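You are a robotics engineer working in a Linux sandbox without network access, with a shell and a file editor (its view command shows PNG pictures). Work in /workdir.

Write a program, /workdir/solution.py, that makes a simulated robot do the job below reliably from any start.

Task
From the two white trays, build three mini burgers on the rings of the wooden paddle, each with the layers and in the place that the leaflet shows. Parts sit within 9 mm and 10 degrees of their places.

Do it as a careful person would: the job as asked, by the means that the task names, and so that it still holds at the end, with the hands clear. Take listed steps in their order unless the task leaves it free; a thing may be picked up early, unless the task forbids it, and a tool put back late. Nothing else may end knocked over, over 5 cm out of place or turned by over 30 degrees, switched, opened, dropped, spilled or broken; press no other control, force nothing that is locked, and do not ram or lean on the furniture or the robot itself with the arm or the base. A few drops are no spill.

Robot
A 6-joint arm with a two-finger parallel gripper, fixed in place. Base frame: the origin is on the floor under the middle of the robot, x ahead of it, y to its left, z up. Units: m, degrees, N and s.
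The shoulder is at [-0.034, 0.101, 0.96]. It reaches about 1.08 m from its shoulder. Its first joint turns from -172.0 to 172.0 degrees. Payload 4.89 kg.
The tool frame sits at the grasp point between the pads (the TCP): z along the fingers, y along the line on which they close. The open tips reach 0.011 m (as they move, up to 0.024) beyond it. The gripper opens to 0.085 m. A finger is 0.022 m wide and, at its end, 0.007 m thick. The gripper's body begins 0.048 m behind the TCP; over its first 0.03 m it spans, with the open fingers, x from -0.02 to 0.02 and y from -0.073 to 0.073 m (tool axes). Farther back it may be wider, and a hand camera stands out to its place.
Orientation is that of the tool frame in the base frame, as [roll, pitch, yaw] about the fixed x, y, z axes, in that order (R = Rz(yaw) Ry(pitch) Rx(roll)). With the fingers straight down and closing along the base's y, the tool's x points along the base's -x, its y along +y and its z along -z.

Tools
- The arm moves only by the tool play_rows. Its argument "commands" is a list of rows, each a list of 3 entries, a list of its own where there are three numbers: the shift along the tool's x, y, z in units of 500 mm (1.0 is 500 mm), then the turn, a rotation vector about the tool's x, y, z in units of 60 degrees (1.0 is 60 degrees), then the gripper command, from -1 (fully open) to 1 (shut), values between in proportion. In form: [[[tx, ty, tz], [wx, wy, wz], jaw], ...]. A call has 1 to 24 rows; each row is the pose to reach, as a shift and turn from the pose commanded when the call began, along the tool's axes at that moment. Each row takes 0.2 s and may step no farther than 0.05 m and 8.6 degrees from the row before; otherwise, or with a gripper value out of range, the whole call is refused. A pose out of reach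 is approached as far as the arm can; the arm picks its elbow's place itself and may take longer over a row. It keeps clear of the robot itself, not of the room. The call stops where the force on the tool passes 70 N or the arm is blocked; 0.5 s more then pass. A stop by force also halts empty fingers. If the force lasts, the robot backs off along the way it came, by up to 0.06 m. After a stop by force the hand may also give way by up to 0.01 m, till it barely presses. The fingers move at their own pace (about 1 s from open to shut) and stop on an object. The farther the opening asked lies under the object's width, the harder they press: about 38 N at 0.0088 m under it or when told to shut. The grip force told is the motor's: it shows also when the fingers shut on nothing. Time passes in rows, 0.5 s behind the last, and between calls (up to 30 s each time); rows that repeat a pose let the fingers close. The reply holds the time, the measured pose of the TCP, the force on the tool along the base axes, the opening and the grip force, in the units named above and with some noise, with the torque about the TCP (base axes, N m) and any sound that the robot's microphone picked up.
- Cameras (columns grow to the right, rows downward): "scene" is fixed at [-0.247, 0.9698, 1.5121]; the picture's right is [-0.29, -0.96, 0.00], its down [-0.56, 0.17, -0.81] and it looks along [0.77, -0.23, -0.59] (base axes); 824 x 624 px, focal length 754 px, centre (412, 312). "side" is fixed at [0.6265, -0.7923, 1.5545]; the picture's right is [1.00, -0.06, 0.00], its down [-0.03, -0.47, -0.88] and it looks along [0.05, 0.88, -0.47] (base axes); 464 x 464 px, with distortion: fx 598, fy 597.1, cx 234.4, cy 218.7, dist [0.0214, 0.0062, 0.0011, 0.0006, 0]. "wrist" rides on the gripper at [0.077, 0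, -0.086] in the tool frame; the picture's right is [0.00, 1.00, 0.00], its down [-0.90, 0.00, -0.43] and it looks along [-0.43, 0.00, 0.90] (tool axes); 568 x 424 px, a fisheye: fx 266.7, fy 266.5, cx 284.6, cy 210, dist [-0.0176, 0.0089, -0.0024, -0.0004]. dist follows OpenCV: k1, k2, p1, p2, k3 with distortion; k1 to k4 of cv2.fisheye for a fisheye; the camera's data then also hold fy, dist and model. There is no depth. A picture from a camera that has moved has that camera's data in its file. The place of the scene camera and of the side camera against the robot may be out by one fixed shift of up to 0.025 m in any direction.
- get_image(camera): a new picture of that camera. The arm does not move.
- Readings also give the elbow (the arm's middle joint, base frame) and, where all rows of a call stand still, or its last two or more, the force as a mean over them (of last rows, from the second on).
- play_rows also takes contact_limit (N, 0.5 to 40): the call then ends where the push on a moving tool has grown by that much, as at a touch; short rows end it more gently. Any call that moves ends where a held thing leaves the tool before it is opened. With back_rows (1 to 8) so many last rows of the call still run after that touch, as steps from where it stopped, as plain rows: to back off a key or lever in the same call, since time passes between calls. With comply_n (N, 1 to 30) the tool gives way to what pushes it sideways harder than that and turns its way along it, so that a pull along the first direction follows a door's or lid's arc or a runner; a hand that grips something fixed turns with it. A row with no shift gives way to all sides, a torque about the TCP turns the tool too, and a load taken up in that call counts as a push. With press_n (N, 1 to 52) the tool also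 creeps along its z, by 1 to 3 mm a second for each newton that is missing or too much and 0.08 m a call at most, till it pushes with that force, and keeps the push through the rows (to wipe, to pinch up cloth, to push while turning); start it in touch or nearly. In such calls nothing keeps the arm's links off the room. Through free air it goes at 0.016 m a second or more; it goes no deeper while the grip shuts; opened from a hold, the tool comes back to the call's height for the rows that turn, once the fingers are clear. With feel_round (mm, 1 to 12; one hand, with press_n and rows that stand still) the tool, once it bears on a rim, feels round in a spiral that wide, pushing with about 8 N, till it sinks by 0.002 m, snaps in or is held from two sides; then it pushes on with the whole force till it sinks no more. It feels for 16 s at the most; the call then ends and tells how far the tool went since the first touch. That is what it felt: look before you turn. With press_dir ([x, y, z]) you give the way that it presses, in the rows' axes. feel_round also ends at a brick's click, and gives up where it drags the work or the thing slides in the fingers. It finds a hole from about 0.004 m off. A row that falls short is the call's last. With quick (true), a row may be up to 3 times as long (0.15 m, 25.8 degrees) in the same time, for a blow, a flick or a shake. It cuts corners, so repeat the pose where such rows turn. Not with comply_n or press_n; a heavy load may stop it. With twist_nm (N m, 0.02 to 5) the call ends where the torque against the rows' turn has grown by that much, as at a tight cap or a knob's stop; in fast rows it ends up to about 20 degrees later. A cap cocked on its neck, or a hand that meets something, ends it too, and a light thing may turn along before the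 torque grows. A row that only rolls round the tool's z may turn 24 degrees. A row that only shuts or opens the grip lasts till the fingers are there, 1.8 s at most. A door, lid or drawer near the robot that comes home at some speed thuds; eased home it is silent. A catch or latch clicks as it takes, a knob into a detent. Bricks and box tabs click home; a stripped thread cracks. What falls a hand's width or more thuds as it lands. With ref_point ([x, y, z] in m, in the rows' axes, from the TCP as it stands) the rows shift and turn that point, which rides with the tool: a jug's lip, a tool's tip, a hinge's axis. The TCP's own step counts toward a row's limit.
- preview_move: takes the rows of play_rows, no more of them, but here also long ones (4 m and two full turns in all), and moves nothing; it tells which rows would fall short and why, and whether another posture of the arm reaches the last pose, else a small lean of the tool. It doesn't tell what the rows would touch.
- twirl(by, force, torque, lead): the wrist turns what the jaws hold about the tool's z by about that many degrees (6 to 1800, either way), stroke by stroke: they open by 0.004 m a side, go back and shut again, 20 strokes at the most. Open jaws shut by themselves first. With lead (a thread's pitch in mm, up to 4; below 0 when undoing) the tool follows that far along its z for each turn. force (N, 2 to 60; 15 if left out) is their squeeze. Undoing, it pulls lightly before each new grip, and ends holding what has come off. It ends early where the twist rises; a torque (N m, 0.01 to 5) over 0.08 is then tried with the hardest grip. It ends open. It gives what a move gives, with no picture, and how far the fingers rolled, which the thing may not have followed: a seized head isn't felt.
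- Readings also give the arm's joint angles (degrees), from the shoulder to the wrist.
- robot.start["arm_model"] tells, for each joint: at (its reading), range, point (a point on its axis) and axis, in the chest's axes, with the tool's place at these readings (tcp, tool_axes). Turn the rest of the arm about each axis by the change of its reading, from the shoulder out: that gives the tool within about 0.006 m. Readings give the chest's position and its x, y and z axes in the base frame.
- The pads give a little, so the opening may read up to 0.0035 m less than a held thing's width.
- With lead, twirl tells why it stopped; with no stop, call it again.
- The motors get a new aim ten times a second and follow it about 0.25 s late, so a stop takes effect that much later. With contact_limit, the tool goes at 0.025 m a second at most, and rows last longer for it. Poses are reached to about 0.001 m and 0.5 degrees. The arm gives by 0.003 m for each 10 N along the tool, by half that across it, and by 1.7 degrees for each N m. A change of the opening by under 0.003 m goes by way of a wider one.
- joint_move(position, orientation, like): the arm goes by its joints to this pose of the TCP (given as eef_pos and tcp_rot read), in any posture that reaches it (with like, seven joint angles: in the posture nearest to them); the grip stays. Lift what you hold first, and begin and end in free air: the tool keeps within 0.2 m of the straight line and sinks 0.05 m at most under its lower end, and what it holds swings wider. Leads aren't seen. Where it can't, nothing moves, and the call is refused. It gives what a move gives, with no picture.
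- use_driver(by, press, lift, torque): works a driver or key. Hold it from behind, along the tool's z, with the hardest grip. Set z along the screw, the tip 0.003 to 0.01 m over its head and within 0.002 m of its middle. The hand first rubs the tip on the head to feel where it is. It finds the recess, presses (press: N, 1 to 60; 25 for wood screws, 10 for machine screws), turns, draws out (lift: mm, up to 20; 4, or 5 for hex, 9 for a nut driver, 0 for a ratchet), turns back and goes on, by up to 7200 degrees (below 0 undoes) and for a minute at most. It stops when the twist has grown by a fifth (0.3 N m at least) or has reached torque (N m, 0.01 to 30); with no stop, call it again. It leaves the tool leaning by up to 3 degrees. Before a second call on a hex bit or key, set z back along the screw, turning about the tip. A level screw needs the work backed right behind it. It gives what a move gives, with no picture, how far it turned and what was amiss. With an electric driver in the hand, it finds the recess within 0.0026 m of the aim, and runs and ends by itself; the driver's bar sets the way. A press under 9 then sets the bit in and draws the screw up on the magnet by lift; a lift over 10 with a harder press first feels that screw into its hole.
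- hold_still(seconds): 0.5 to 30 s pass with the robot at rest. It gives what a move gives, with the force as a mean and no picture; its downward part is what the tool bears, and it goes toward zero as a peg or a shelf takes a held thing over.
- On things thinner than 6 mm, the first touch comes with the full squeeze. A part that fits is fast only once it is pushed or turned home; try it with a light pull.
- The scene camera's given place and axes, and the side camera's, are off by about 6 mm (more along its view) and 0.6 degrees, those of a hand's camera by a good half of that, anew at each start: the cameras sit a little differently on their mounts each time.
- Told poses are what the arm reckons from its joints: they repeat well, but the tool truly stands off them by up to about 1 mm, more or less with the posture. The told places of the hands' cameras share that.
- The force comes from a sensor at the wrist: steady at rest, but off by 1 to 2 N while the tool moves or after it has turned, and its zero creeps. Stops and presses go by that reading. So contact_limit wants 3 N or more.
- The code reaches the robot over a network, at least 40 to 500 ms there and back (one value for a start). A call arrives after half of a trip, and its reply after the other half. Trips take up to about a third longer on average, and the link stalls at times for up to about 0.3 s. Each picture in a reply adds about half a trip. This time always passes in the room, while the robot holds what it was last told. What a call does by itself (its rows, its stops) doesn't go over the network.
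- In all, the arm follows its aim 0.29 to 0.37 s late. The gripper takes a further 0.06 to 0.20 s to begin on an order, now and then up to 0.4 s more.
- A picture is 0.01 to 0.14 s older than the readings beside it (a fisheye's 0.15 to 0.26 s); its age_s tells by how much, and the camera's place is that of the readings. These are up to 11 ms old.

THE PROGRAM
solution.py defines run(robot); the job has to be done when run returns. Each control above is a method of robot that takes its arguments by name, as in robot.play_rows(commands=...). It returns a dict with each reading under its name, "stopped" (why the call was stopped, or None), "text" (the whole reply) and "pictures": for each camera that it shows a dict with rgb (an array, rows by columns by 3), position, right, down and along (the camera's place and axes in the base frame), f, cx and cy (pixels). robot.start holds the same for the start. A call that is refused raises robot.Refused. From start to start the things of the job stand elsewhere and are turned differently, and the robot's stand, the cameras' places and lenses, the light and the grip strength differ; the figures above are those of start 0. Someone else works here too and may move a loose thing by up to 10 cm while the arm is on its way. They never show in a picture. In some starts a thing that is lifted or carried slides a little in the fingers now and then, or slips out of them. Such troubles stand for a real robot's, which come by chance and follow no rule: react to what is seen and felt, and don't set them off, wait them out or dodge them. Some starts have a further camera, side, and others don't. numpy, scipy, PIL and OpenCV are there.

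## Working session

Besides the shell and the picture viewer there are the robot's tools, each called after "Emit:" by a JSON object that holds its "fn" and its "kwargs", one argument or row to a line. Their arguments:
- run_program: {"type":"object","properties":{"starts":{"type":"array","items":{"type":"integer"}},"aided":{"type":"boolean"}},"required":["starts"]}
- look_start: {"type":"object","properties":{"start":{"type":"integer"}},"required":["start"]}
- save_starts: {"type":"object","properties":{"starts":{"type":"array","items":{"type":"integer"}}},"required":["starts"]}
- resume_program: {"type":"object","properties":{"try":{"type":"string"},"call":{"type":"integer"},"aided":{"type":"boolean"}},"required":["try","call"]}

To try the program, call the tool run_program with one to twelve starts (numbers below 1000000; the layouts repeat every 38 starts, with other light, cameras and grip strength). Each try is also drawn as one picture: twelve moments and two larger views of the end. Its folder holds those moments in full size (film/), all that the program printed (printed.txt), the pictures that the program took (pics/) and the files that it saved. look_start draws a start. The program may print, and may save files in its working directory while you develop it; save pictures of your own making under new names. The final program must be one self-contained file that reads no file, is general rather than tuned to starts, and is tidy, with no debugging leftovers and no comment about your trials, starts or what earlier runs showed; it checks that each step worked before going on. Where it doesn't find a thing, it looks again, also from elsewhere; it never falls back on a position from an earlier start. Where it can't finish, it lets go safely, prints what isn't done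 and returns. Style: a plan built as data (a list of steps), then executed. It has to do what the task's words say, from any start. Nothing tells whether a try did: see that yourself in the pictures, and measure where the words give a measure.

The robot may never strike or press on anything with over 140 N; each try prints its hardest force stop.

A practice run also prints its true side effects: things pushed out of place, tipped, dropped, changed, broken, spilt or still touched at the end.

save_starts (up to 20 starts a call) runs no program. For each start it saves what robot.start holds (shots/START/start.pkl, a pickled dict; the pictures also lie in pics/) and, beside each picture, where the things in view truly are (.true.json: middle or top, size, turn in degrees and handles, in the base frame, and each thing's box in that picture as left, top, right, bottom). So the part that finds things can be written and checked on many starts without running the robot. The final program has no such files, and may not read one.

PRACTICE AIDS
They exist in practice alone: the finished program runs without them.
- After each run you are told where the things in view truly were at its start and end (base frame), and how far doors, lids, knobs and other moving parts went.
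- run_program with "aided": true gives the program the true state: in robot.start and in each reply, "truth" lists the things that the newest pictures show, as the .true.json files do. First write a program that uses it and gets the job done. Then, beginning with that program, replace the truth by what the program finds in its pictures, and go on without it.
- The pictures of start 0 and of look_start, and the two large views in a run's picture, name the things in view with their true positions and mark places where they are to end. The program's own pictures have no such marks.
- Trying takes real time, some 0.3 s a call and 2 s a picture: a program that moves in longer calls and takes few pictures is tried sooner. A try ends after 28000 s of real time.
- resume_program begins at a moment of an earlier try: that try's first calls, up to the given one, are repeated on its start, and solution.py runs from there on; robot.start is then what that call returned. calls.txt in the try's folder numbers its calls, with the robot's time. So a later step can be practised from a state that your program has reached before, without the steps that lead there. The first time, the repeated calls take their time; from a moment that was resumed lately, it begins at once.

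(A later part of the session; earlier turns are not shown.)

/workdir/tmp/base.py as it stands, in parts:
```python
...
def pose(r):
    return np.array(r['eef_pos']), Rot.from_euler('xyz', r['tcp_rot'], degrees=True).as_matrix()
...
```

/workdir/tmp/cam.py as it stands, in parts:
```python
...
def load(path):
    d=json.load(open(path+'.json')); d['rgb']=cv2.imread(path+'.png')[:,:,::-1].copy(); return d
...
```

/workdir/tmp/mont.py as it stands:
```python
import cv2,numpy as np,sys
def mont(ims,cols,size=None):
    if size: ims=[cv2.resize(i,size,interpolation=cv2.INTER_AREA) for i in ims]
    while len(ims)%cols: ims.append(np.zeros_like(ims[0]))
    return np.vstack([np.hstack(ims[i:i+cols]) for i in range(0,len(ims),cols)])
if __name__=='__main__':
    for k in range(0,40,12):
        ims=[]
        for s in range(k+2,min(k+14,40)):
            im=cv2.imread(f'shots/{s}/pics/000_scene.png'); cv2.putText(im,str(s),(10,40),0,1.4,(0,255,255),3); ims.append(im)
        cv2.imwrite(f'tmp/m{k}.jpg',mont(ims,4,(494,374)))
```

View /workdir/tmp/a.jpg

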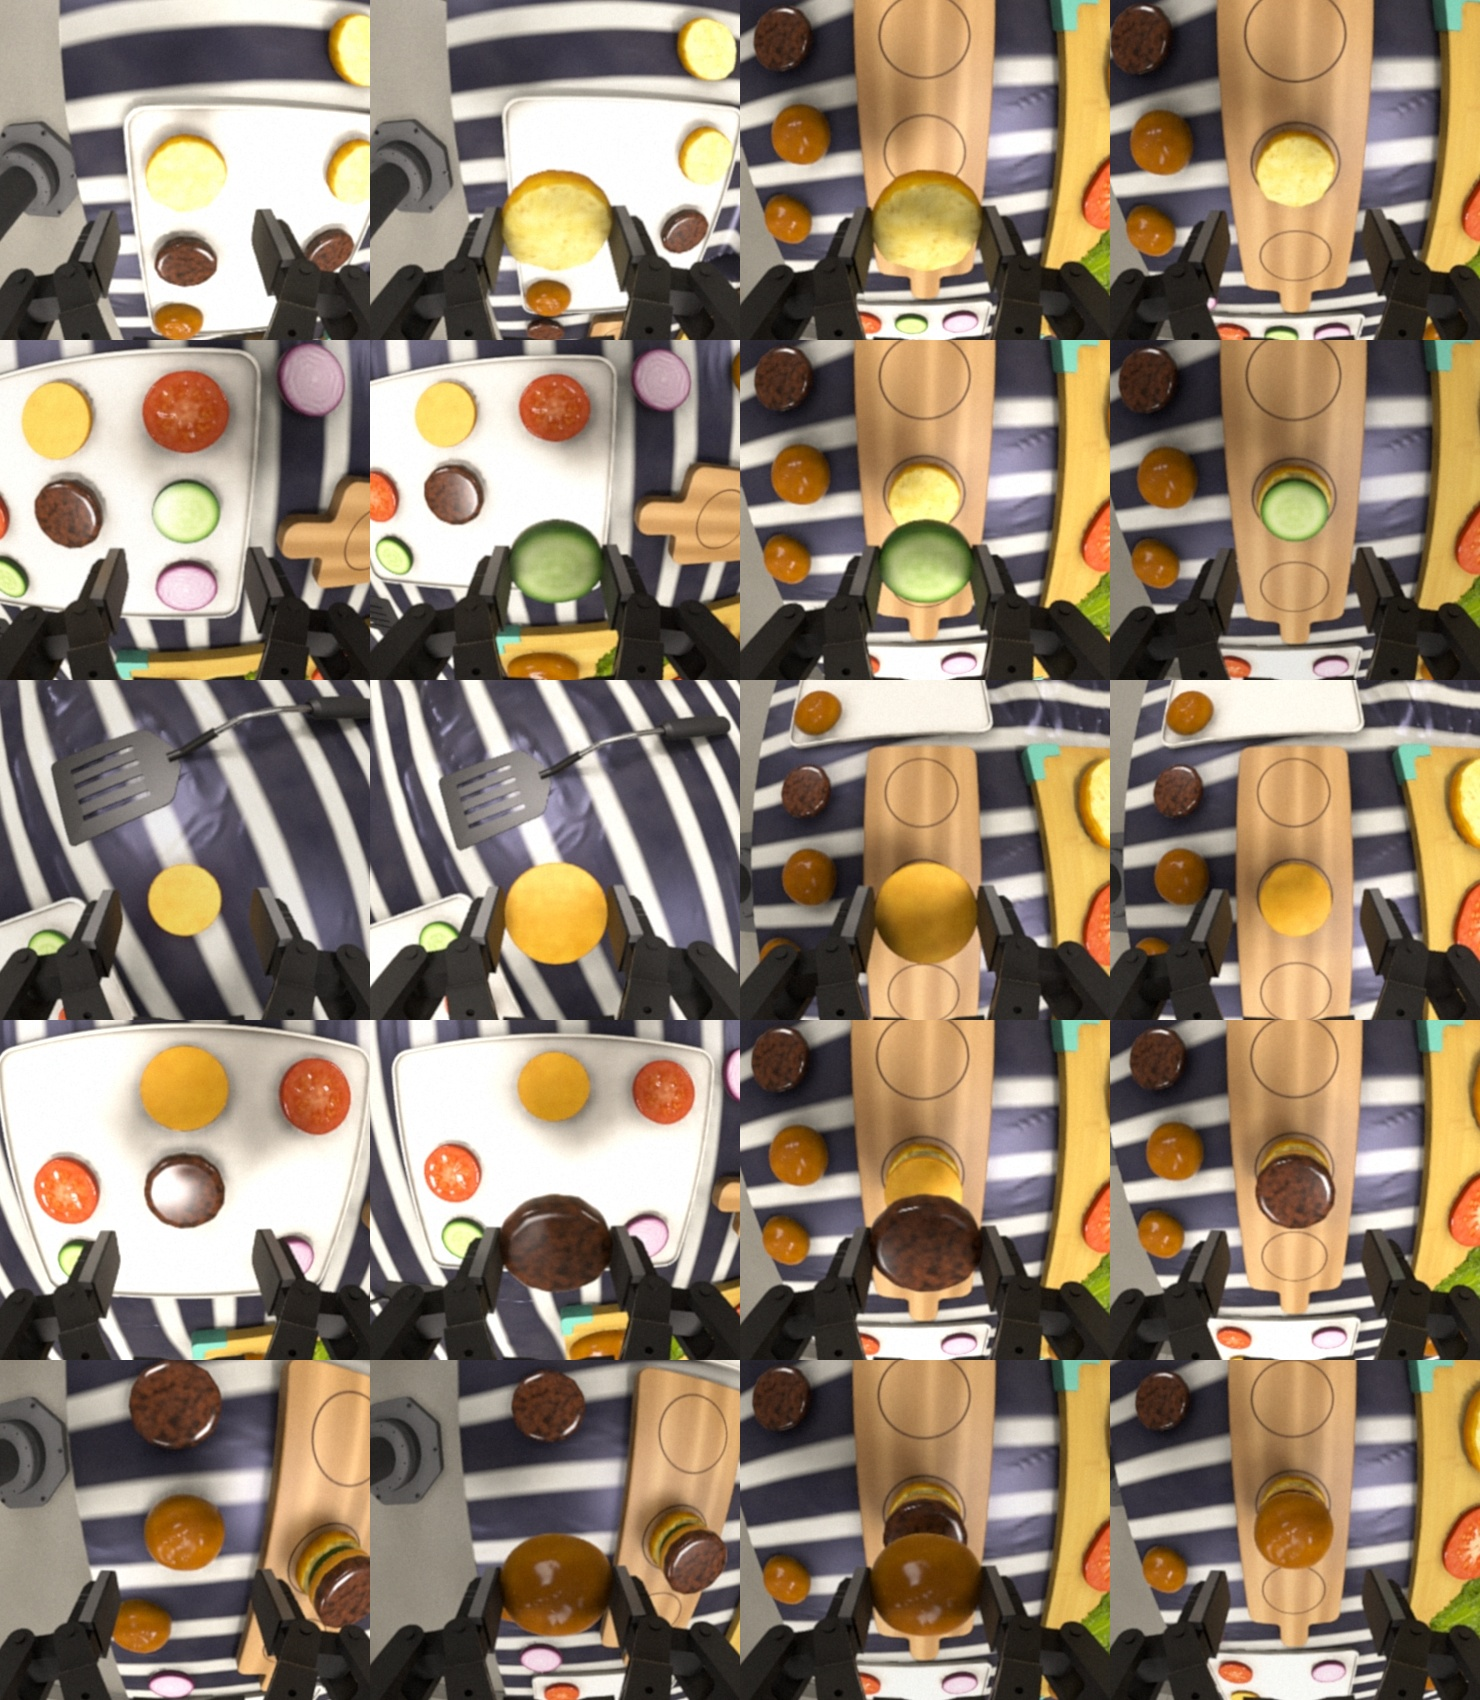

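```bash
mkdir -p /workdir/dev; cd /workdir/dev; cat > p1_head.py <<'E'
"""Builds the leaflet's three mini burgers on the rings of the wooden paddle.

The scene camera tells roughly where the food is; the wrist camera then maps the parts, the trays
and the paddle. The plan is a list of steps, one for each part, in the leaflet's order. Each part is
found again just before it is gripped, measured in the fingers, set down by touch and then checked.
Lengths are in metres, angles in degrees, places in the base frame.
"""
from dataclasses import dataclass, field, replace

import cv2
import numpy as np
from scipy import ndimage
from scipy.optimize import least_squares, linear_sum_assignment
from scipy.spatial.transform import Rotation

# ---------------------------------------------------------------------------------- the things

# Steps 2 to 7 of the leaflet; in each, the rings from the paddle's blunt end to its handle.
LEAFLET = [
    ("bun bottom", "bun bottom", "bun bottom"),
    ("patty", "cucumber", "tomato"),
    ("cheese", "patty", "patty"),
    ("patty", "cheese", "onion"),
    ("onion", "tomato", "cucumber"),
    ("bun top", "bun top", "bun top"),
]


@dataclass(frozen=True)
class Kind:
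    """A sort of part: its outline from the side as (radius, height) points, and its looks."""
    name: str
    profile: tuple
    looks: tuple
    spread: tuple

    @property
    def radius(self):
        return max(r for r, _ in self.profile)

    @property
    def height(self):
        return max(h for _, h in self.profile)


def slab(radius, height):
    return (radius, 0.001), (radius, height - 0.0005)


def dome(radius, height, wall=0.008):
    arc = [(radius * np.cos(a), wall + (height - wall) * np.sin(a)) for a in np.linspace(0, np.pi / 2, 10)]
    return ((radius, 0.001), *arc)


# Looks: hue (degrees), saturation, brightness and mottling of the upper face.
KINDS = {kind.name: kind for kind in [
    Kind("bun bottom", slab(0.027, 0.016), (52, 0.45, 1.0, 0.05), (5, 0.1, 0.2, 0.02)),
    Kind("bun top", dome(0.027, 0.025), (30, 0.88, 0.65, 0.03), (4, 0.08, 0.15, 0.03)),
    Kind("patty", slab(0.027, 0.012), (10, 0.45, 0.35, 0.08), (12, 0.2, 0.15, 0.06)),
    Kind("cheese", slab(0.026, 0.008), (43, 0.7, 0.95, 0.02), (5, 0.1, 0.2, 0.015)),
    Kind("tomato", slab(0.026, 0.009), (12, 0.75, 0.9, 0.06), (5, 0.15, 0.2, 0.06)),
    Kind("onion", slab(0.025, 0.009), (-45, 0.22, 0.9, 0.03), (15, 0.1, 0.2, 0.03)),
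    Kind("cucumber", slab(0.023, 0.009), (90, 0.35, 0.9, 0.03), (12, 0.12, 0.2, 0.03)),
]}

TABLE_Z = 0.800
TRAY_SIZE = (0.262, 0.212)
TRAY_FLOOR_Z, TRAY_RIM_Z, TRAY_RIM_WIDTH = TABLE_Z + 0.004, TABLE_Z + 0.009, 0.005
PADDLE_SIZE, HANDLE_SIZE = (0.270, 0.100), (0.046, 0.031)
PADDLE_Z = TABLE_Z + 0.016
RING_RADIUS, RING_PITCH = 0.0315, 0.090

UP = np.array([0.0, 0.0, 1.0])


def heading(yaw):
    """The level unit vector (or vectors) at that yaw."""
    a = np.radians(yaw)
    return np.stack([np.cos(a), np.sin(a), np.zeros_like(a)], axis=-1)


def at_height(point, z):
    return np.array([point[0], point[1], z])


def level_distance(a, b):
    return float(np.hypot(a[0] - b[0], a[1] - b[1]))


def wrap(angle):
    return (angle + 180) % 360 - 180


@dataclass
class Board:
    """A flat oblong thing: a tray, or the paddle's body with its yaw towards the handle."""
    centre: np.ndarray
    yaw: float
    size: tuple

    def point(self, along, across=0.0):
        return (self.centre + np.multiply.outer(along, heading(self.yaw))
                + np.multiply.outer(across, heading(self.yaw + 90)))

    def outside(self, points):
        """How far the points lie outside the outline (negative inside)."""
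        offset = np.asarray(points) - self.centre
        return np.maximum(np.abs(offset @ heading(self.yaw)) - self.size[0] / 2,
                          np.abs(offset @ heading(self.yaw + 90)) - self.size[1] / 2)

    def border(self):
        """Points on the straight stretches of the outline, and their outward normals."""
        points, normals = [], []
        for side in range(4):
            normal, tangent = heading(self.yaw + 90 * side), heading(self.yaw + 90 * side + 90)
            half = self.size[1 - side % 2] / 2 - 0.012
            for s in np.linspace(-half, half, int(half / 0.0025)):
                points.append(self.centre + normal * self.size[side % 2] / 2 + tangent * s)
                normals.append(normal)
        return np.array(points), np.array(normals)


def ring_centre(paddle, ring):
    return paddle.point((ring - 1) * RING_PITCH)


def handle_of(paddle):
    return Board(paddle.point((PADDLE_SIZE[0] + HANDLE_SIZE[0]) / 2), paddle.yaw, HANDLE_SIZE)


@dataclass(eq=False)
class Part:
    """One piece of food; foot is the middle of its underside."""
    kind: Kind
    foot: np.ndarray


E
cat > p2_vision.py <<'E'
# -------------------------------------------------------------------------------------- seeing

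AROUND = heading(np.arange(0, 360, 5.0))
PROBE_STEP = 0.0005


class View:
    """One picture and its camera. hand is where the gripper was; mount corrects the camera's pose."""

    def __init__(self, picture, hand=None, mount=np.zeros(6)):
        self.picture, self.hand = picture, hand
        self.remount(mount)
        rgb = cv2.GaussianBlur(picture["rgb"].astype(np.float32), (0, 0), 0.6)
        pixels = rgb[::3, ::3].reshape(-1, 3)
        low, high = pixels.min(axis=1), pixels.max(axis=1)
        white = np.percentile(low, 95)
        grey = pixels[(low > 0.6 * white) & (high < 250) & (low > 0.75 * high)]
        cast = np.median(grey / grey.mean(axis=1, keepdims=True), axis=0) if len(grey) > 50 else 1.0
        self.rgb = (rgb / (max(white, 60) * cast)).astype(np.float32)

    def remount(self, mount):
        axes = np.array([self.picture[name] for name in ("right", "down", "along")], float).T
        self.position = np.asarray(self.picture["position"], float) + axes @ mount[:3]
        self.axes = axes @ Rotation.from_rotvec(mount[3:]).as_matrix()

    def project(self, points):
        """Pixels of the points, and their angles off the optical axis in radians."""
        camera = self.picture
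        q = (points - self.position) @ self.axes
        r = np.hypot(q[..., 0], q[..., 1]) + 1e-12
        angle = np.arctan2(r, q[..., 2])
        k = camera.get("dist", np.zeros(4))
        if camera.get("model") == "fisheye":
            spread = angle * np.polyval([k[3], k[2], k[1], k[0], 1], angle ** 2)
        else:
            spread = np.tan(np.minimum(angle, 1.2))
            spread = spread * np.polyval([k[1], k[0], 1], spread ** 2)
        focal = np.array([camera["f"], camera.get("fy", camera["f"])])
        return q[..., :2] * (spread / r)[..., None] * focal + [camera["cx"], camera["cy"]], angle

    def sample(self, points):
        """Colours at a 2-D array of points, and which of the points the picture shows."""
        pixels, angle = self.project(points)
        rows, columns = self.rgb.shape[:2]
        seen = (angle < 1.03) & ((pixels > 1) & (pixels < [columns - 2, rows - 2])).all(axis=-1)
        if self.hand is not None:
            seen &= ~self.hand.hides(self.position, points)
        colours = cv2.remap(self.rgb, pixels.astype(np.float32), None, cv2.INTER_LINEAR,
                            borderMode=cv2.BORDER_REPLICATE)
        return colours, seen

    def slant(self, points):
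        """How far from straight down the camera sees the points."""
        ray = self.position - points
        return np.degrees(np.arctan2(np.hypot(ray[..., 0], ray[..., 1]), ray[..., 2]))


def level_grid(centre, half, step):
    x, y = np.meshgrid(*[np.arange(-round(half / step), round(half / step) + 1) * step] * 2)
    return centre + np.dstack([x, y, np.zeros_like(x)])


def hue_saturation_value(colours):
    hsv = cv2.cvtColor(np.ascontiguousarray(colours, np.float32), cv2.COLOR_RGB2HSV)
    return wrap(hsv[..., 0]), hsv[..., 1], hsv[..., 2]


def food_coloured(colours):
    """Food and wood, as against the white, grey and navy around them."""
    hue, saturation, value = hue_saturation_value(colours)
    return (hue > -70) & (hue < 130) & (saturation > np.where(hue < -15, 0.12, 0.24)) & (value > 0.12)


def wood_coloured(colours):
    hue, saturation, value = hue_saturation_value(colours)
    return (hue > 18) & (hue < 39) & (saturation > 0.24) & (saturation < 0.68) & (value > 0.35)


def contrast_space(colours):
    """Colours rescaled so that a change of tint counts for more than a shadow does."""
    r, g, b = np.moveaxis(np.log(colours + 0.2), -1, 0)
    return np.stack([(r + g + b) / 5, 1.5 * (r - g), (r + g) / 2 - b], axis=-1)


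def mosaic(views, grid):
    """The colours on a level grid, each from the view that sees it most steeply."""
    colours, best = np.zeros(grid.shape, np.float32), np.full(grid.shape[:2], 80.0)
    for view in views:
        sampled, seen = view.sample(grid)
        slant = view.slant(grid)
        better = seen & (slant < best)
        colours[better], best[better] = sampled[better], slant[better]
    return colours, best < 80


def round_spots(view, centre, half, step=0.0015, max_slant=42):
    """Places near centre, and at its height, where the picture shows a circle of a part's size."""
    grid = level_grid(centre, half + 0.04, step)
    colours, seen = view.sample(grid)
    image = cv2.GaussianBlur(contrast_space(colours), (0, 0), 1.0)
    slope = (np.gradient(image, axis=1) + 1j * np.gradient(image, axis=0)) * (0.001 / step)
    edges = (slope ** 2).sum(axis=-1)
    edges = seen * edges / (np.abs(edges) + 0.02 ** 2)
    offset = level_grid(np.zeros(3), 0.036, step) @ [1, 1j, 0]
    band = np.exp(-((np.abs(offset) - 0.026) / 0.003) ** 2)
    kernel = band * np.exp(2j * np.angle(offset)) / band.sum()
    score = cv2.filter2D(edges.real.copy(), -1, kernel.real) + cv2.filter2D(edges.imag.copy(), -1, kernel.imag)
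    peaks = (score == ndimage.maximum_filter(score, int(0.025 / step))) & (score > 0.33) & seen
    peaks &= (view.slant(grid) < max_slant) & (np.abs(grid - centre).max(axis=-1) <= half)
    return list(grid[peaks][np.argsort(-score[peaks])])


def probe(view, points, normals, reach, line=False):
    """How strongly an edge (or a thin dark line) shows along each normal, within reach either way."""
    count = round(reach / PROBE_STEP)
    steps = np.arange(-count, count + 1) * PROBE_STEP
    colours, seen = view.sample(points[:, None] + normals[:, None] * steps[:, None])
    image = contrast_space(colours)
    if line:
        change = 8 * np.maximum(ndimage.gaussian_filter1d(image[..., 0], 2.0, axis=1, order=2, mode="nearest"), 0)
    else:
        change = np.linalg.norm(ndimage.gaussian_filter1d(image, 1.0, axis=1, order=1, mode="nearest"), axis=-1)
    return seen * change / (change + 0.04), seen


def align(strength, seen, levers, trials):
    """The change of pose that best lays a model on the probed edges, and how well it then fits.

    levers tells how far each model point moves along its normal for each unit of the change.
    """
    rows, last = np.arange(len(strength))[:, None], strength.shape[1] - 1

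    def columns(shifts):
        return np.clip(np.rint(shifts / PROBE_STEP).astype(int) + last // 2, 0, last)

    change = trials[np.argmax(strength[rows, columns(levers @ trials.T)].sum(axis=0))]
    for _ in range(3):
        near = columns((levers @ change)[:, None] + np.arange(-3, 4) * PROBE_STEP)
        weights = strength[rows, near] ** 6 + 1e-12
        shifts = ((weights * near).sum(axis=1) / weights.sum(axis=1) - last // 2) * PROBE_STEP
        weighted = levers.T * strength[rows, near].max(axis=1) ** 2
        change = change + np.linalg.solve(weighted @ levers + 0.05 * np.eye(len(change)),
                                          weighted @ (shifts - levers @ change))
    shown = seen[rows, near].all(axis=1)
    fit = strength[rows, near[:, 1:-1]].max(axis=1)[shown].sum() / max(shown.sum(), 0.4 * len(shown))
    return change, float(fit)


def lattice(*axes):
    """All combinations of values within +-reach for each (reach, step)."""
    ranges = [np.arange(-round(reach / step), round(reach / step) + 1) * step for reach, step in axes]
    return np.stack(np.meshgrid(*ranges), axis=-1).reshape(-1, len(axes))


def silhouette(kind, foot, eye):
    """The points of a level part that form its outline as seen from eye."""
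    radii, heights = np.array(kind.profile).T
    ray = eye - foot
    outermost = np.argmax((radii - (AROUND @ ray)[:, None]) / (ray[2] - heights), axis=1)
    return foot + AROUND * radii[outermost, None] + UP * heights[outermost, None]


def fit_part(view, kind, foot, reach=0.006):
    """Moves foot sideways until the part's outline lies on the picture's edges."""
    strength, seen = probe(view, silhouette(kind, foot, view.position), AROUND, 1.5 * reach + 0.003)
    shift, fit = align(strength, seen, AROUND[:, :2], lattice((reach, 0.001), (reach, 0.001)))
    return foot + [*shift, 0], fit


def face_looks(view, top, radius=0.026):
    """Hue, saturation, brightness and mottling of the round face whose middle is top."""
    colours, seen = view.sample(top + np.linspace(0.25, 0.8, 8)[:, None, None] * radius * AROUND)
    if seen.mean() < 0.6:
        return None
    hue, saturation, value = hue_saturation_value(colours)
    mottling = np.abs(ndimage.gaussian_filter1d(saturation, 1, axis=1, mode="wrap")
                      - ndimage.gaussian_filter1d(saturation, 6, axis=1, mode="wrap"))
    unglared = seen & (saturation >= np.median(saturation[seen]))
    return np.array([*(np.median(a[unglared]) for a in (hue, saturation, value)), np.mean(mottling[seen])])


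def unlikeness(looks, kind):
    """How badly the looks go with that kind of part: about 1 is usual for a true one."""
    if looks is None:
        return np.inf
    return float(np.mean(((looks - kind.looks) / kind.spread) ** 2))


def match_board(evidence, grid, stencil, yaws):
    """For each grid point, the best agreement of the evidence with stencil(offsets, yaw), and its yaw."""
    offsets = level_grid(np.zeros(3), 0.21, grid[0, 1, 0] - grid[0, 0, 0])
    best, best_yaw = np.full(evidence.shape, -np.inf), np.zeros(evidence.shape)
    for yaw in yaws:
        outside = stencil(offsets, yaw)
        inner, band = outside < 0, (outside > 0.004) & (outside < 0.022)
        score = cv2.filter2D(evidence.astype(np.float32), -1, inner / inner.sum() - band / band.sum(),
                             borderType=cv2.BORDER_CONSTANT)
        best_yaw[score > best] = yaw
        best = np.maximum(best, score)
    return best, best_yaw


def fit_board(views, board, reach=0.008, rings=False):
    """Shifts and turns a board until its outline (and the paddle's rings) lie on the pictures'."""
    features = [(*board.border(), False)]
    if rings:
        features += [(ring_centre(board, ring) + RING_RADIUS * AROUND, AROUND, True) for ring in range(3)]
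    arm, probes = board.size[0] / 2, []
    for view in views:
        for points, normals, line in features:
            turning = np.cross(points - board.centre, normals)[:, 2] / arm
            probes.append((*probe(view, points, normals, 2.5 * reach + 0.003, line), np.c_[normals[:, :2], turning]))
    change, fit = align(*map(np.concatenate, zip(*probes)), lattice(*[(reach, 0.001)] * 3))
    return Board(board.centre + [*change[:2], 0], board.yaw + np.degrees(change[2] / arm), board.size), fit


def rough_paddle(views, centre, half):
    """The paddle as a lone patch of wood of its shape, or None."""
    def stencil(offsets, yaw):
        body = Board(np.zeros(3), yaw, PADDLE_SIZE)
        return np.minimum(body.outside(offsets), handle_of(body).outside(offsets))

    grid = level_grid(at_height(centre, PADDLE_Z), half, 0.004)
    colours, _ = mosaic(views, grid)
    evidence = 0.5 * wood_coloured(colours) + 0.5 * food_coloured(colours)
    score, yaw = match_board(evidence, grid, stencil, np.arange(-180, 180, 4.0))
    best = np.unravel_index(np.argmax(score), score.shape)
    return (Board(grid[best], yaw[best], PADDLE_SIZE) if score[best] > 0.45 else None), score[best]


def find_trays(views, centre, parts):
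    """The two white trays, of those white oblongs that have parts on or beside them."""
    grid = level_grid(at_height(centre, TRAY_RIM_Z), 0.66, 0.004)
    colours, seen = mosaic(views, grid)
    _, saturation, value = hue_saturation_value(colours)
    evidence = np.clip((value - 0.45) / 0.35, 0, 1) * (saturation < 0.2) * seen
    nearest = np.min([np.linalg.norm((grid - part.foot)[..., :2], axis=-1) for part in parts], axis=0)
    evidence[nearest < 0.033] = 0.85
    score, yaw = match_board(evidence, grid, lambda offsets, a: Board(np.zeros(3), a, TRAY_SIZE).outside(offsets),
                             np.arange(-90, 90, 3.0))
    score[nearest > 0.13] = 0
    trays = []
    while len(trays) < 2 and score.max() > 0.3:
        best = np.unravel_index(np.argmax(score), score.shape)
        steepest = sorted(views, key=lambda view: view.slant(grid[best]))[:2]
        trays.append(fit_board(steepest, Board(grid[best], yaw[best], TRAY_SIZE))[0])
        score[trays[-1].outside(grid) < 0.1] = 0
    return trays


def calibrate_mount(views, paddle):
    """The wrist camera's error of pose, from the bare rings as seen from several sides.

    Returns the correction, the paddle as it then lies and the error that is left, in pixels.
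    """
    sightings = []
    for view in views:
        seen_as, _ = fit_board([view], paddle, 0.012, rings=True)
        for ring in range(3):
            centre = ring_centre(seen_as, ring)
            strength, seen = probe(view, centre + RING_RADIUS * AROUND, AROUND, 0.009, line=True)
            shift, fit = align(strength, seen, AROUND[:, :2], lattice((0.004, 0.0005), (0.004, 0.0005)))
            if fit > 0.3 and seen.mean() > 0.8 and view.slant(centre) < 48:
                sightings.append((view, ring, view.project(centre + [*shift, 0])[0]))

    def paddle_for(x):
        return Board(paddle.centre + [x[6], x[7], 0], paddle.yaw + np.degrees(x[8]), PADDLE_SIZE)

    def errors(x):
        for view in views:
            view.remount(x[:6])
        misses = [view.project(ring_centre(paddle_for(x), ring))[0] - pixel for view, ring, pixel in sightings]
        return np.concatenate([x[:3] / 0.005, x[3:6] / 0.008, x[6:] / 0.1, *misses])

    x = least_squares(errors, np.zeros(9), x_scale=0.005, loss="soft_l1").x
    left = errors(x)[9:]
    return x[:6], paddle_for(x), np.sqrt(np.mean(left ** 2)) if len(sightings) >= 6 else np.inf


E
cat > p3_hand.py <<'E'
# -------------------------------------------------------------------------------------- moving

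FINGER_WIDTH, FINGER_THICKNESS, FULL_GAP = 0.022, 0.007, 0.085


def tip_reach(gap):
    """How far the fingertips stand beyond the TCP at that opening."""
    return float(np.interp(gap, [0, 0.042, 0.053, 0.0644, 0.0725, 0.085], [0.024, 0.0225, 0.0208, 0.018, 0.0157, 0.011]))


@dataclass
class Hand:
    """The gripper as the readings give it, and the part that it holds."""
    position: np.ndarray
    axes: np.ndarray
    gap: float
    load: Part = None

    def hides(self, eye, points):
        """Which of the points lie behind the fingers, the palm or the load, as seen from eye."""
        origin, ray = (eye - self.position) @ self.axes, (points - eye) @ self.axes
        hidden = np.zeros(points.shape[:-1], bool)
        for x, tip in ((0.013, tip_reach(self.gap) + 0.003), (0.0, tip_reach(self.gap) + 0.003),
                       (-0.012, tip_reach(self.gap) + 0.003), (0.021, -0.015)):
            scale = (x - origin[0]) / np.minimum(ray[..., 0], -1e-6)
            y, z = np.abs(origin[1] + scale * ray[..., 1]), origin[2] + scale * ray[..., 2]
            outer = self.gap / 2 + 0.013 + np.where(z < -0.005, 0.04, 0)
            hidden |= (z < tip) & (y < outer) & ((y > self.gap / 2 - 0.003) | (z < -0.04))
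        if self.load is not None:
            middle = self.load.foot + UP * self.load.kind.height / 2
            crossing = eye + (points - eye) * ((middle[2] - eye[2]) / (points[..., 2:] - eye[2]))
            hidden |= np.linalg.norm(crossing - middle, axis=-1) < self.load.kind.radius + 0.008
        return hidden


E
cat > tools.py <<'E'
import numpy as np, cv2, json, glob, sys, types, pickle
sys.path.insert(0,'/workdir/tmp')
from mont import mont
def src(): return ''.join(open(f).read() for f in sorted(glob.glob('/workdir/dev/p[0-9]_*.py')))
S=types.ModuleType('S'); sys.modules['S']=S; exec(compile(src(),'/workdir/dev/all.py','exec'),S.__dict__); open('/workdir/dev/all.py','w').write(src())
NAMES={'mini bun bottom':'bun bottom','mini bun top':'bun top','fried mini patty':'patty','cheese round':'cheese','small tomato slice':'tomato','onion slice':'onion','cucumber slice':'cucumber'}
def pic(path):
    path=path.rsplit('.',1)[0] if path.endswith(('.png','.json')) else path
    d=json.load(open(path+'.json')); d['rgb']=cv2.imread(path+'.png')[:,:,::-1].copy(); return d
def view(path,gap=.085,mount=np.zeros(6)):
    d=pic(path); hand=None
    if 'wrist' in path:
        a=np.radians(25.4); C=np.array([[0,1,0],[-np.cos(a),0,-np.sin(a)],[-np.sin(a),0,np.cos(a)]]).T
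        R=np.array([d['right'],d['down'],d['along']]).T@C.T
        hand=S.Hand(np.array(d['position'])-R@[.077,0,-.086],R,gap)
    return S.View(d,hand,mount)
def truth(s):
    th={}
    for f in glob.glob(f'/workdir/shots/{s%38}/pics/*.true.json'):
        for t in json.load(open(f))['things']: th[(t['name'],tuple(t['centre']))]=t
    return list(th.values())
def true_paddle(s):
    t=[t for t in truth(s) if 'paddle' in t['name']][0]
    return S.Board(S.at_height(np.array(t['centre'])-.023*S.heading(t['yaw']),.816),t['yaw'],S.PADDLE_SIZE)
def u8(c): return np.clip(c[...,::-1]*230,0,255).astype(np.uint8).copy()
np.set_printoptions(precision=4,suppress=True,linewidth=160)
E
cat > t1.py <<'E'
from tools import *
import time
for s in range(40):
    v=view(f'/workdir/shots/{s}/pics/000_scene'); t=time.time()
    b,sc=S.rough_paddle([v],np.zeros(3),1.1); T=true_paddle(s)
    print(s,round(sc,2),b and (round(S.level_distance(b.centre,T.centre),3),round(S.wrap(b.yaw-T.yaw))),round(time.time()-t,1),end=' | ')
print()
f=sorted(glob.glob('/workdir/runs/004_start2/pics/*wrist.png'))[1:10]
V=[view(x) for x in f]; T=true_paddle(2)
b,sc=S.rough_paddle(V[:5],T.centre,.3); print(b,sc)
m,b,e=S.calibrate_mount(V,b); print(m,b,e,T)
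for v in V: 
    q,fit=S.fit_board([v],b,rings=True); print(q.centre-b.centre,round(q.yaw-b.yaw,2),round(fit,2))
parts=[]
for v in V[:5]:
    for p in S.round_spots(v,S.at_height(v.position,.81),.3):
        t=min(truth(2),key=lambda t:S.level_distance(t['centre'],p)); d=S.level_distance(t['centre'],p)
        if d<.015 and t['name'] in NAMES:
            k=S.KINDS[NAMES[t['name']]]; foot,fit=S.fit_part(v,k,S.at_height(p,t['foot_top_z'][0]),.008); parts.append(S.Part(k,foot))
            print(k.name,round(d,4),round(float(v.slant(p))),(foot-t['centre'])[:2],round(fit,2),S.face_looks(v,foot+S.UP*min(k.height,.018)))
        else: print('  ?',p,round(S.fit_part(v,S.KINDS['tomato'],S.at_height(p,.804))[1],2),S.face_looks(v,p))
tr=S.find_trays(V[:5],b.centre,parts); print(tr)
E
python3 t1.py
```

```text
0 0.83 (0.062, 1) 1.3 | 1 0.95 (0.023, 1) 1.3 | 2 0.96 (0.004, -1) 1.3 | 3 0.89 (0.01, 1) 1.3 | 4 0.98 (0.014, 1) 1.3 | 5 0.97 (0.012, 1) 1.3 | 6 0.94 (0.01, 0) 1.3 | 7 0.96 (0.034, 1) 1.3 | 8 0.86 (0.021, 0) 1.4 | 9 0.96 (0.011, 2) 1.3 | 10 0.97 (0.026, 0) 1.3 | 11 0.92 (0.019, 1) 1.3 | 12 0.83 (0.009, 1) 1.3 | 13 0.9 (0.007, 1) 1.4 | 14 0.87 (0.016, 2) 1.4 | 15 0.89 (0.023, -2) 1.5 | 16 0.95 (0.01, 1) 1.4 | 17 0.95 (0.014, 1) 1.3 | 18 0.86 (0.025, -1) 1.3 | 19 0.94 (0.015, 1) 1.4 | 20 0.91 (0.003, 0) 1.4 | 21 0.92 (0.022, 3) 1.3 | 22 0.92 (0.021, 3) 1.3 | 23 0.78 (0.012, 1) 1.3 | 24 0.93 (0.015, 1) 1.3 | 25 0.83 (0.006, 1) 1.3 | 26 0.86 (0.022, 1) 1.3 | 27 0.96 (0.004, 1) 1.3 | 28 0.91 (0.027, 1) 1.3 | 29 0.88 (0.012, 3) 1.3 | 30 0.85 (0.006, 2) 1.3 | 31 0.89 (0.016, 1) 1.3 | 32 0.96 (0.017, 0) 1.3 | 33 0.92 (0.023, 1) 1.2 | 34 0.92 (0.019, -2) 1.3 | 35 0.97 (0.011, 0) 1.3 | 36 0.94 (0.017, 0) 1.3 | 37 0.95 (0.011, 0) 1.3 | 38 0.96 (0.013, 1) 1.3 | 39 0.79 (0.01, 1) 1.3 |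 
Board(centre=array([0.5393, 0.5478, 0.816 ]), yaw=np.float64(-48.0), size=(0.27, 0.1)) 0.931814432144165
[-0.0003 -0.0022  0.0003 -0.0015  0.0045  0.0057] Board(centre=array([0.5403, 0.5475, 0.816 ]), yaw=np.float64(-47.139118995701686), size=(0.27, 0.1)) 0.09992507389518972 Board(centre=array([0.5393, 0.5478, 0.816 ]), yaw=-47.0, size=(0.27, 0.1))
[-0.001   0.0009  0.    ] -0.01 0.28
[ 0.0001 -0.0001  0.    ] -0.0 0.4
[-0.0001 -0.0001  0.    ] 0.0 0.46
[-0.0002 -0.0005  0.    ] 0.03 0.4
[-0.0007 -0.0013  0.    ] 0.19 0.27
[-0.0001  0.      0.    ] -0.05 0.66
[0.0001 0.     0.    ] -0.01 0.67
[ 0. -0.  0.] -0.12 0.7
[ 0. -0.  0.] -0.01 0.61
bun top 0.0023 35 [ 0.0007 -0.0002] 0.65 [34.653   0.9312  0.6996  0.0342]
bun bottom 0.0022 28 [0.0011 0.0003] 0.59 [66.1355  0.3582  0.9894  0.0159]
patty 0.0019 23 [0.0001 0.0007] 0.58 [14.9707  0.3611  0.4982  0.0164]
bun bottom 0.0019 12 [-0.      0.0006] 0.53 [66.4647  0.3557  0.9903  0.0176]
patty 0.0015 35 [-0.0015 -0.0002] 0.52 [8.2736 0.1644 0.6227 0.0116]
bun bottom 0.0058 30 [0.0026 0.0021] 0.46 [66.8733  0.3458  0.9925  0.0155]
  ? [0.2819 0.5862 0.81  ] 0.36 [-115.7939    0.2234    0.3605    0.0093]
  ? [0.1904 0.6747 0.81  ] 0.37 [-113.647     0.2323    0.3137    0.0174]
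  ? [0.2054 0.6582 0.81  ] 0.37 [-113.8931    0.2363    0.3131    0.0188]
  ? [0.2294 0.6357 0.81  ] 0.37 [-114.6692    0.2201    0.3268    0.0164]
  ? [0.2444 0.6207 0.81  ] 0.35 [-114.7825    0.2274    0.3206    0.0193]
bun top 0.0011 29 [0.001  0.0001] 0.67 [34.1743  0.9281  0.7003  0.0429]
bun top 0.0004 6 [ 0.     -0.0005] 0.71 [35.1186  0.9773  0.6868  0.0324]
patty 0.0005 31 [-0.0004 -0.0011] 0.55 [20.0236  0.5985  0.4146  0.0102]
  ? [0.4871 0.3981 0.81  ] 0.67 [34.7395  0.9598  0.6572  0.0484]
patty 0.0006 17 [ 0.0002 -0.0005] 0.61 [19.882   0.6     0.4127  0.0152]
bun bottom 0.0039 29 [-0.0008  0.0014] 0.5 [63.3839  0.415   0.98    0.0158]
patty 0.0008 17 [ 0.0014 -0.0001] 0.57 [16.4032  0.4599  0.4509  0.0175]
bun bottom 0.0065 38 [0.0009 0.0037] 0.45 [65.4186  0.3946  0.9948  0.0156]
  ? [0.5441 0.7221 0.81  ] 0.38 [165.2654   0.4174   0.9218   0.0362]
  ? [0.2861 0.5796 0.81  ] 0.44 [-113.3632    0.2302    0.2875    0.0105]
  ? [0.1961 0.6681 0.81  ] 0.35 [-117.228     0.2381    0.3469    0.0168]
  ? [0.2111 0.6531 0.81  ] 0.36 [-117.1496    0.2413    0.3499    0.0207]
  ? [0.2501 0.6156 0.81  ] 0.35 [-115.3555    0.2405    0.2804    0.0223]
  ? [0.2351 0.6306 0.81  ] 0.35 [-114.902     0.2296    0.2884    0.0189]
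  ? [0.4421 0.5436 0.81  ] 0.35 [-117.0565    0.2219    0.6391    0.015 ]
bun top 0.0012 9 [ 0.0013 -0.0004] 0.72 [34.7842  0.9792  0.719   0.0282]
  ? [0.4867 0.3981 0.81  ] 0.74 [35.0143  0.9829  0.7209  0.0262]
bun top 0.0012 34 [ 0.0006 -0.0007] 0.66 [34.0475  0.926   0.7122  0.042 ]
tomato 0.0007 35 [0.0009 0.0004] 0.68 [19.9143  0.7164  0.9866  0.0209]
patty 0.0019 21 [ 0.0009 -0.0001] 0.57 [19.1496  0.6082  0.4164  0.0137]
onion 0.0017 24 [0.0013 0.0003] 0.53 [-80.4427   0.0902   1.0445   0.0025]
cucumber 0.0016 38 [0.001  0.0005] 0.51 [78.3823  0.2423  1.0276  0.0052]
  ? [0.7462 0.3981 0.81  ] 0.41 [-87.7762   0.0852   1.0668   0.0018]
  ? [0.2902 0.5751 0.81  ] 0.35 [-113.4816    0.2159    0.365     0.0093]
  ? [0.5467 0.6561 0.81  ] 0.38 [-99.4557   0.1619   0.2886   0.0163]
  ? [0.5617 0.6396 0.81  ] 0.36 [-98.1189   0.1622   0.3201   0.0169]
  ? [0.2377 0.6246 0.81  ] 0.35 [-111.4072    0.2077    0.3381    0.0154]
  ? [0.4447 0.5391 0.81  ] 0.39 [-106.7782    0.189     0.2972    0.0184]
  ? [0.2542 0.6096 0.81  ] 0.34 [-112.5287    0.2154    0.339     0.0175]
  ? [0.4875 0.3965 0.81  ] 0.7 [35.1398  0.9778  0.7032  0.0449]
tomato 0.0007 8 [ 0.0006 -0.0001] 0.73 [20.6269  0.6894  0.956   0.0354]
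tomato 0.0005 33 [0.0006 0.0001] 0.68 [21.007   0.6487  0.956   0.0266]
bun top 0.002 39 [ 0.002  -0.0004] 0.65 [34.1457  0.9226  0.7235  0.0436]
cheese 0.0007 17 [0.0005 0.0003] 0.53 [61.656   0.3601  0.9722  0.0028]
patty 0.0005 24 [-0.0005  0.0004] 0.56 [-143.4705    0.0837    1.0515    0.0063]
onion 0.0011 13 [0.0009 0.0005] 0.57 [-81.3719   0.1026   0.9977   0.0024]
  ? [0.8655 0.278  0.81  ] 0.33 [80.1454  0.2041  0.986   0.006 ]
  ? [0.744 0.398 0.81 ] 0.42 [-143.2618    0.0842    1.0519    0.0009]
cucumber 0.002 19 [0.0005 0.0003] 0.35 [-143.8347    0.0827    1.0463    0.0053]
  ? [0.7725 0.4625 0.81  ] 0.34 [-103.1884    0.17      0.3654    0.0152]
tomato 0.0017 34 [0.0004 0.    ] 0.7 [20.0559  0.7328  0.9593  0.0125]
cheese 0.0017 22 [ 0.0009 -0.0005] 0.57 [56.7614  0.4515  0.969   0.0056]
tomato 0.0002 20 [ 0.0009 -0.    ] 0.67 [20.8369  0.6203  0.9584  0.0457]
patty 0.0002 27 [0.     0.0001] 0.58 [19.5429  0.5692  0.4899  0.0118]
cheese 0.0026 31 [0.0011 0.0009] 0.55 [64.8138  0.321   0.9933  0.0031]
cucumber 0.0002 36 [-0.0003  0.0009] 0.55 [76.7682  0.2727  0.9816  0.0058]
  ? [0.7435 0.3982 0.81  ] 0.44 [-89.8693   0.0925   1.0164   0.0025]
  ? [0.865  0.2767 0.81  ] 0.33 [78.7878  0.156   0.992   0.0063]
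  ? [0.8875 0.3427 0.81  ] 0.34 [-109.1488    0.1856    0.3802    0.006 ]
  ? [0.712  0.1522 0.81  ] 0.34 [-107.5057    0.1919    0.2906    0.0185]
  ? [0.688  0.1762 0.81  ] 0.34 [-104.4086    0.1766    0.312     0.0176]
[Board(centre=array([0.318 , 0.7273, 0.809 ]), yaw=np.float64(-44.99473128658237), size=(0.262, 0.212)), Board(centre=array([0.7442, 0.3366, 0.809 ]), yaw=np.float64(45.40464945893008), size=(0.262, 0.212))]
```

```bash
cd /workdir/dev; python3 - <<'E'
from tools import *
ims=[]
for s in range(40):
    d=pic(f'/workdir/shots/{s}/pics/000_wrist'); im=d['rgb'][:,:,::-1].copy()
    print(s,im.shape[:2],d['f'],round(im.mean()),round((im.min(2)>245).mean(),3),end=' | ')
    cv2.putText(im,str(s),(5,50),0,1.8,(0,255,255),4); ims.append(im)
cv2.imwrite('/workdir/tmp/a.jpg',mont(ims,7,(270,202)))
E
```

```text
0 (424, 568) 266.7 112 0.0 | 1 (424, 568) 266.7 116 0.019 | 2 (424, 568) 266.7 132 0.075 | 3 (424, 568) 266.7 124 0.036 | 4 (424, 568) 266.7 104 0.0 | 5 (424, 568) 266.7 130 0.074 | 6 (424, 568) 266.7 128 0.044 | 7 (424, 568) 266.7 125 0.063 | 8 (424, 568) 266.7 111 0.0 | 9 (424, 568) 266.7 108 0.0 | 10 (424, 568) 266.7 113 0.012 | 11 (424, 568) 266.7 122 0.0 | 12 (424, 568) 266.7 103 0.015 | 13 (424, 568) 266.7 110 0.015 | 14 (424, 568) 266.7 116 0.003 | 15 (424, 568) 266.7 112 0.011 | 16 (424, 568) 266.7 124 0.051 | 17 (424, 568) 266.7 120 0.029 | 18 (424, 568) 266.7 105 0.0 | 19 (424, 568) 266.7 112 0.015 | 20 (424, 568) 266.7 147 0.109 | 21 (424, 568) 266.7 124 0.001 | 22 (424, 568) 266.7 139 0.053 | 23 (424, 568) 266.7 122 0.0 | 24 (424, 568) 266.7 136 0.102 | 25 (424, 568) 266.7 111 0.0 | 26 (424, 568) 266.7 106 0.0 | 27 (424, 568) 266.7 98 0.0 | 28 (424, 568) 266.7 120 0.001 | 29 (424, 568) 266.7 140 0.107 | 30 (424, 568) 266.7 120 0.026 | 31 (424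, 568) 266.7 114 0.007 | 32 (424, 568) 266.7 132 0.0 | 33 (424, 568) 266.7 103 0.0 | 34 (424, 568) 266.7 112 0.023 | 35 (424, 568) 266.7 116 0.0 | 36 (424, 568) 266.7 110 0.0 | 37 (424, 568) 266.7 141 0.075 | 38 (424, 568) 266.7 113 0.0 | 39 (424, 568) 266.7 117 0.0 | 
```

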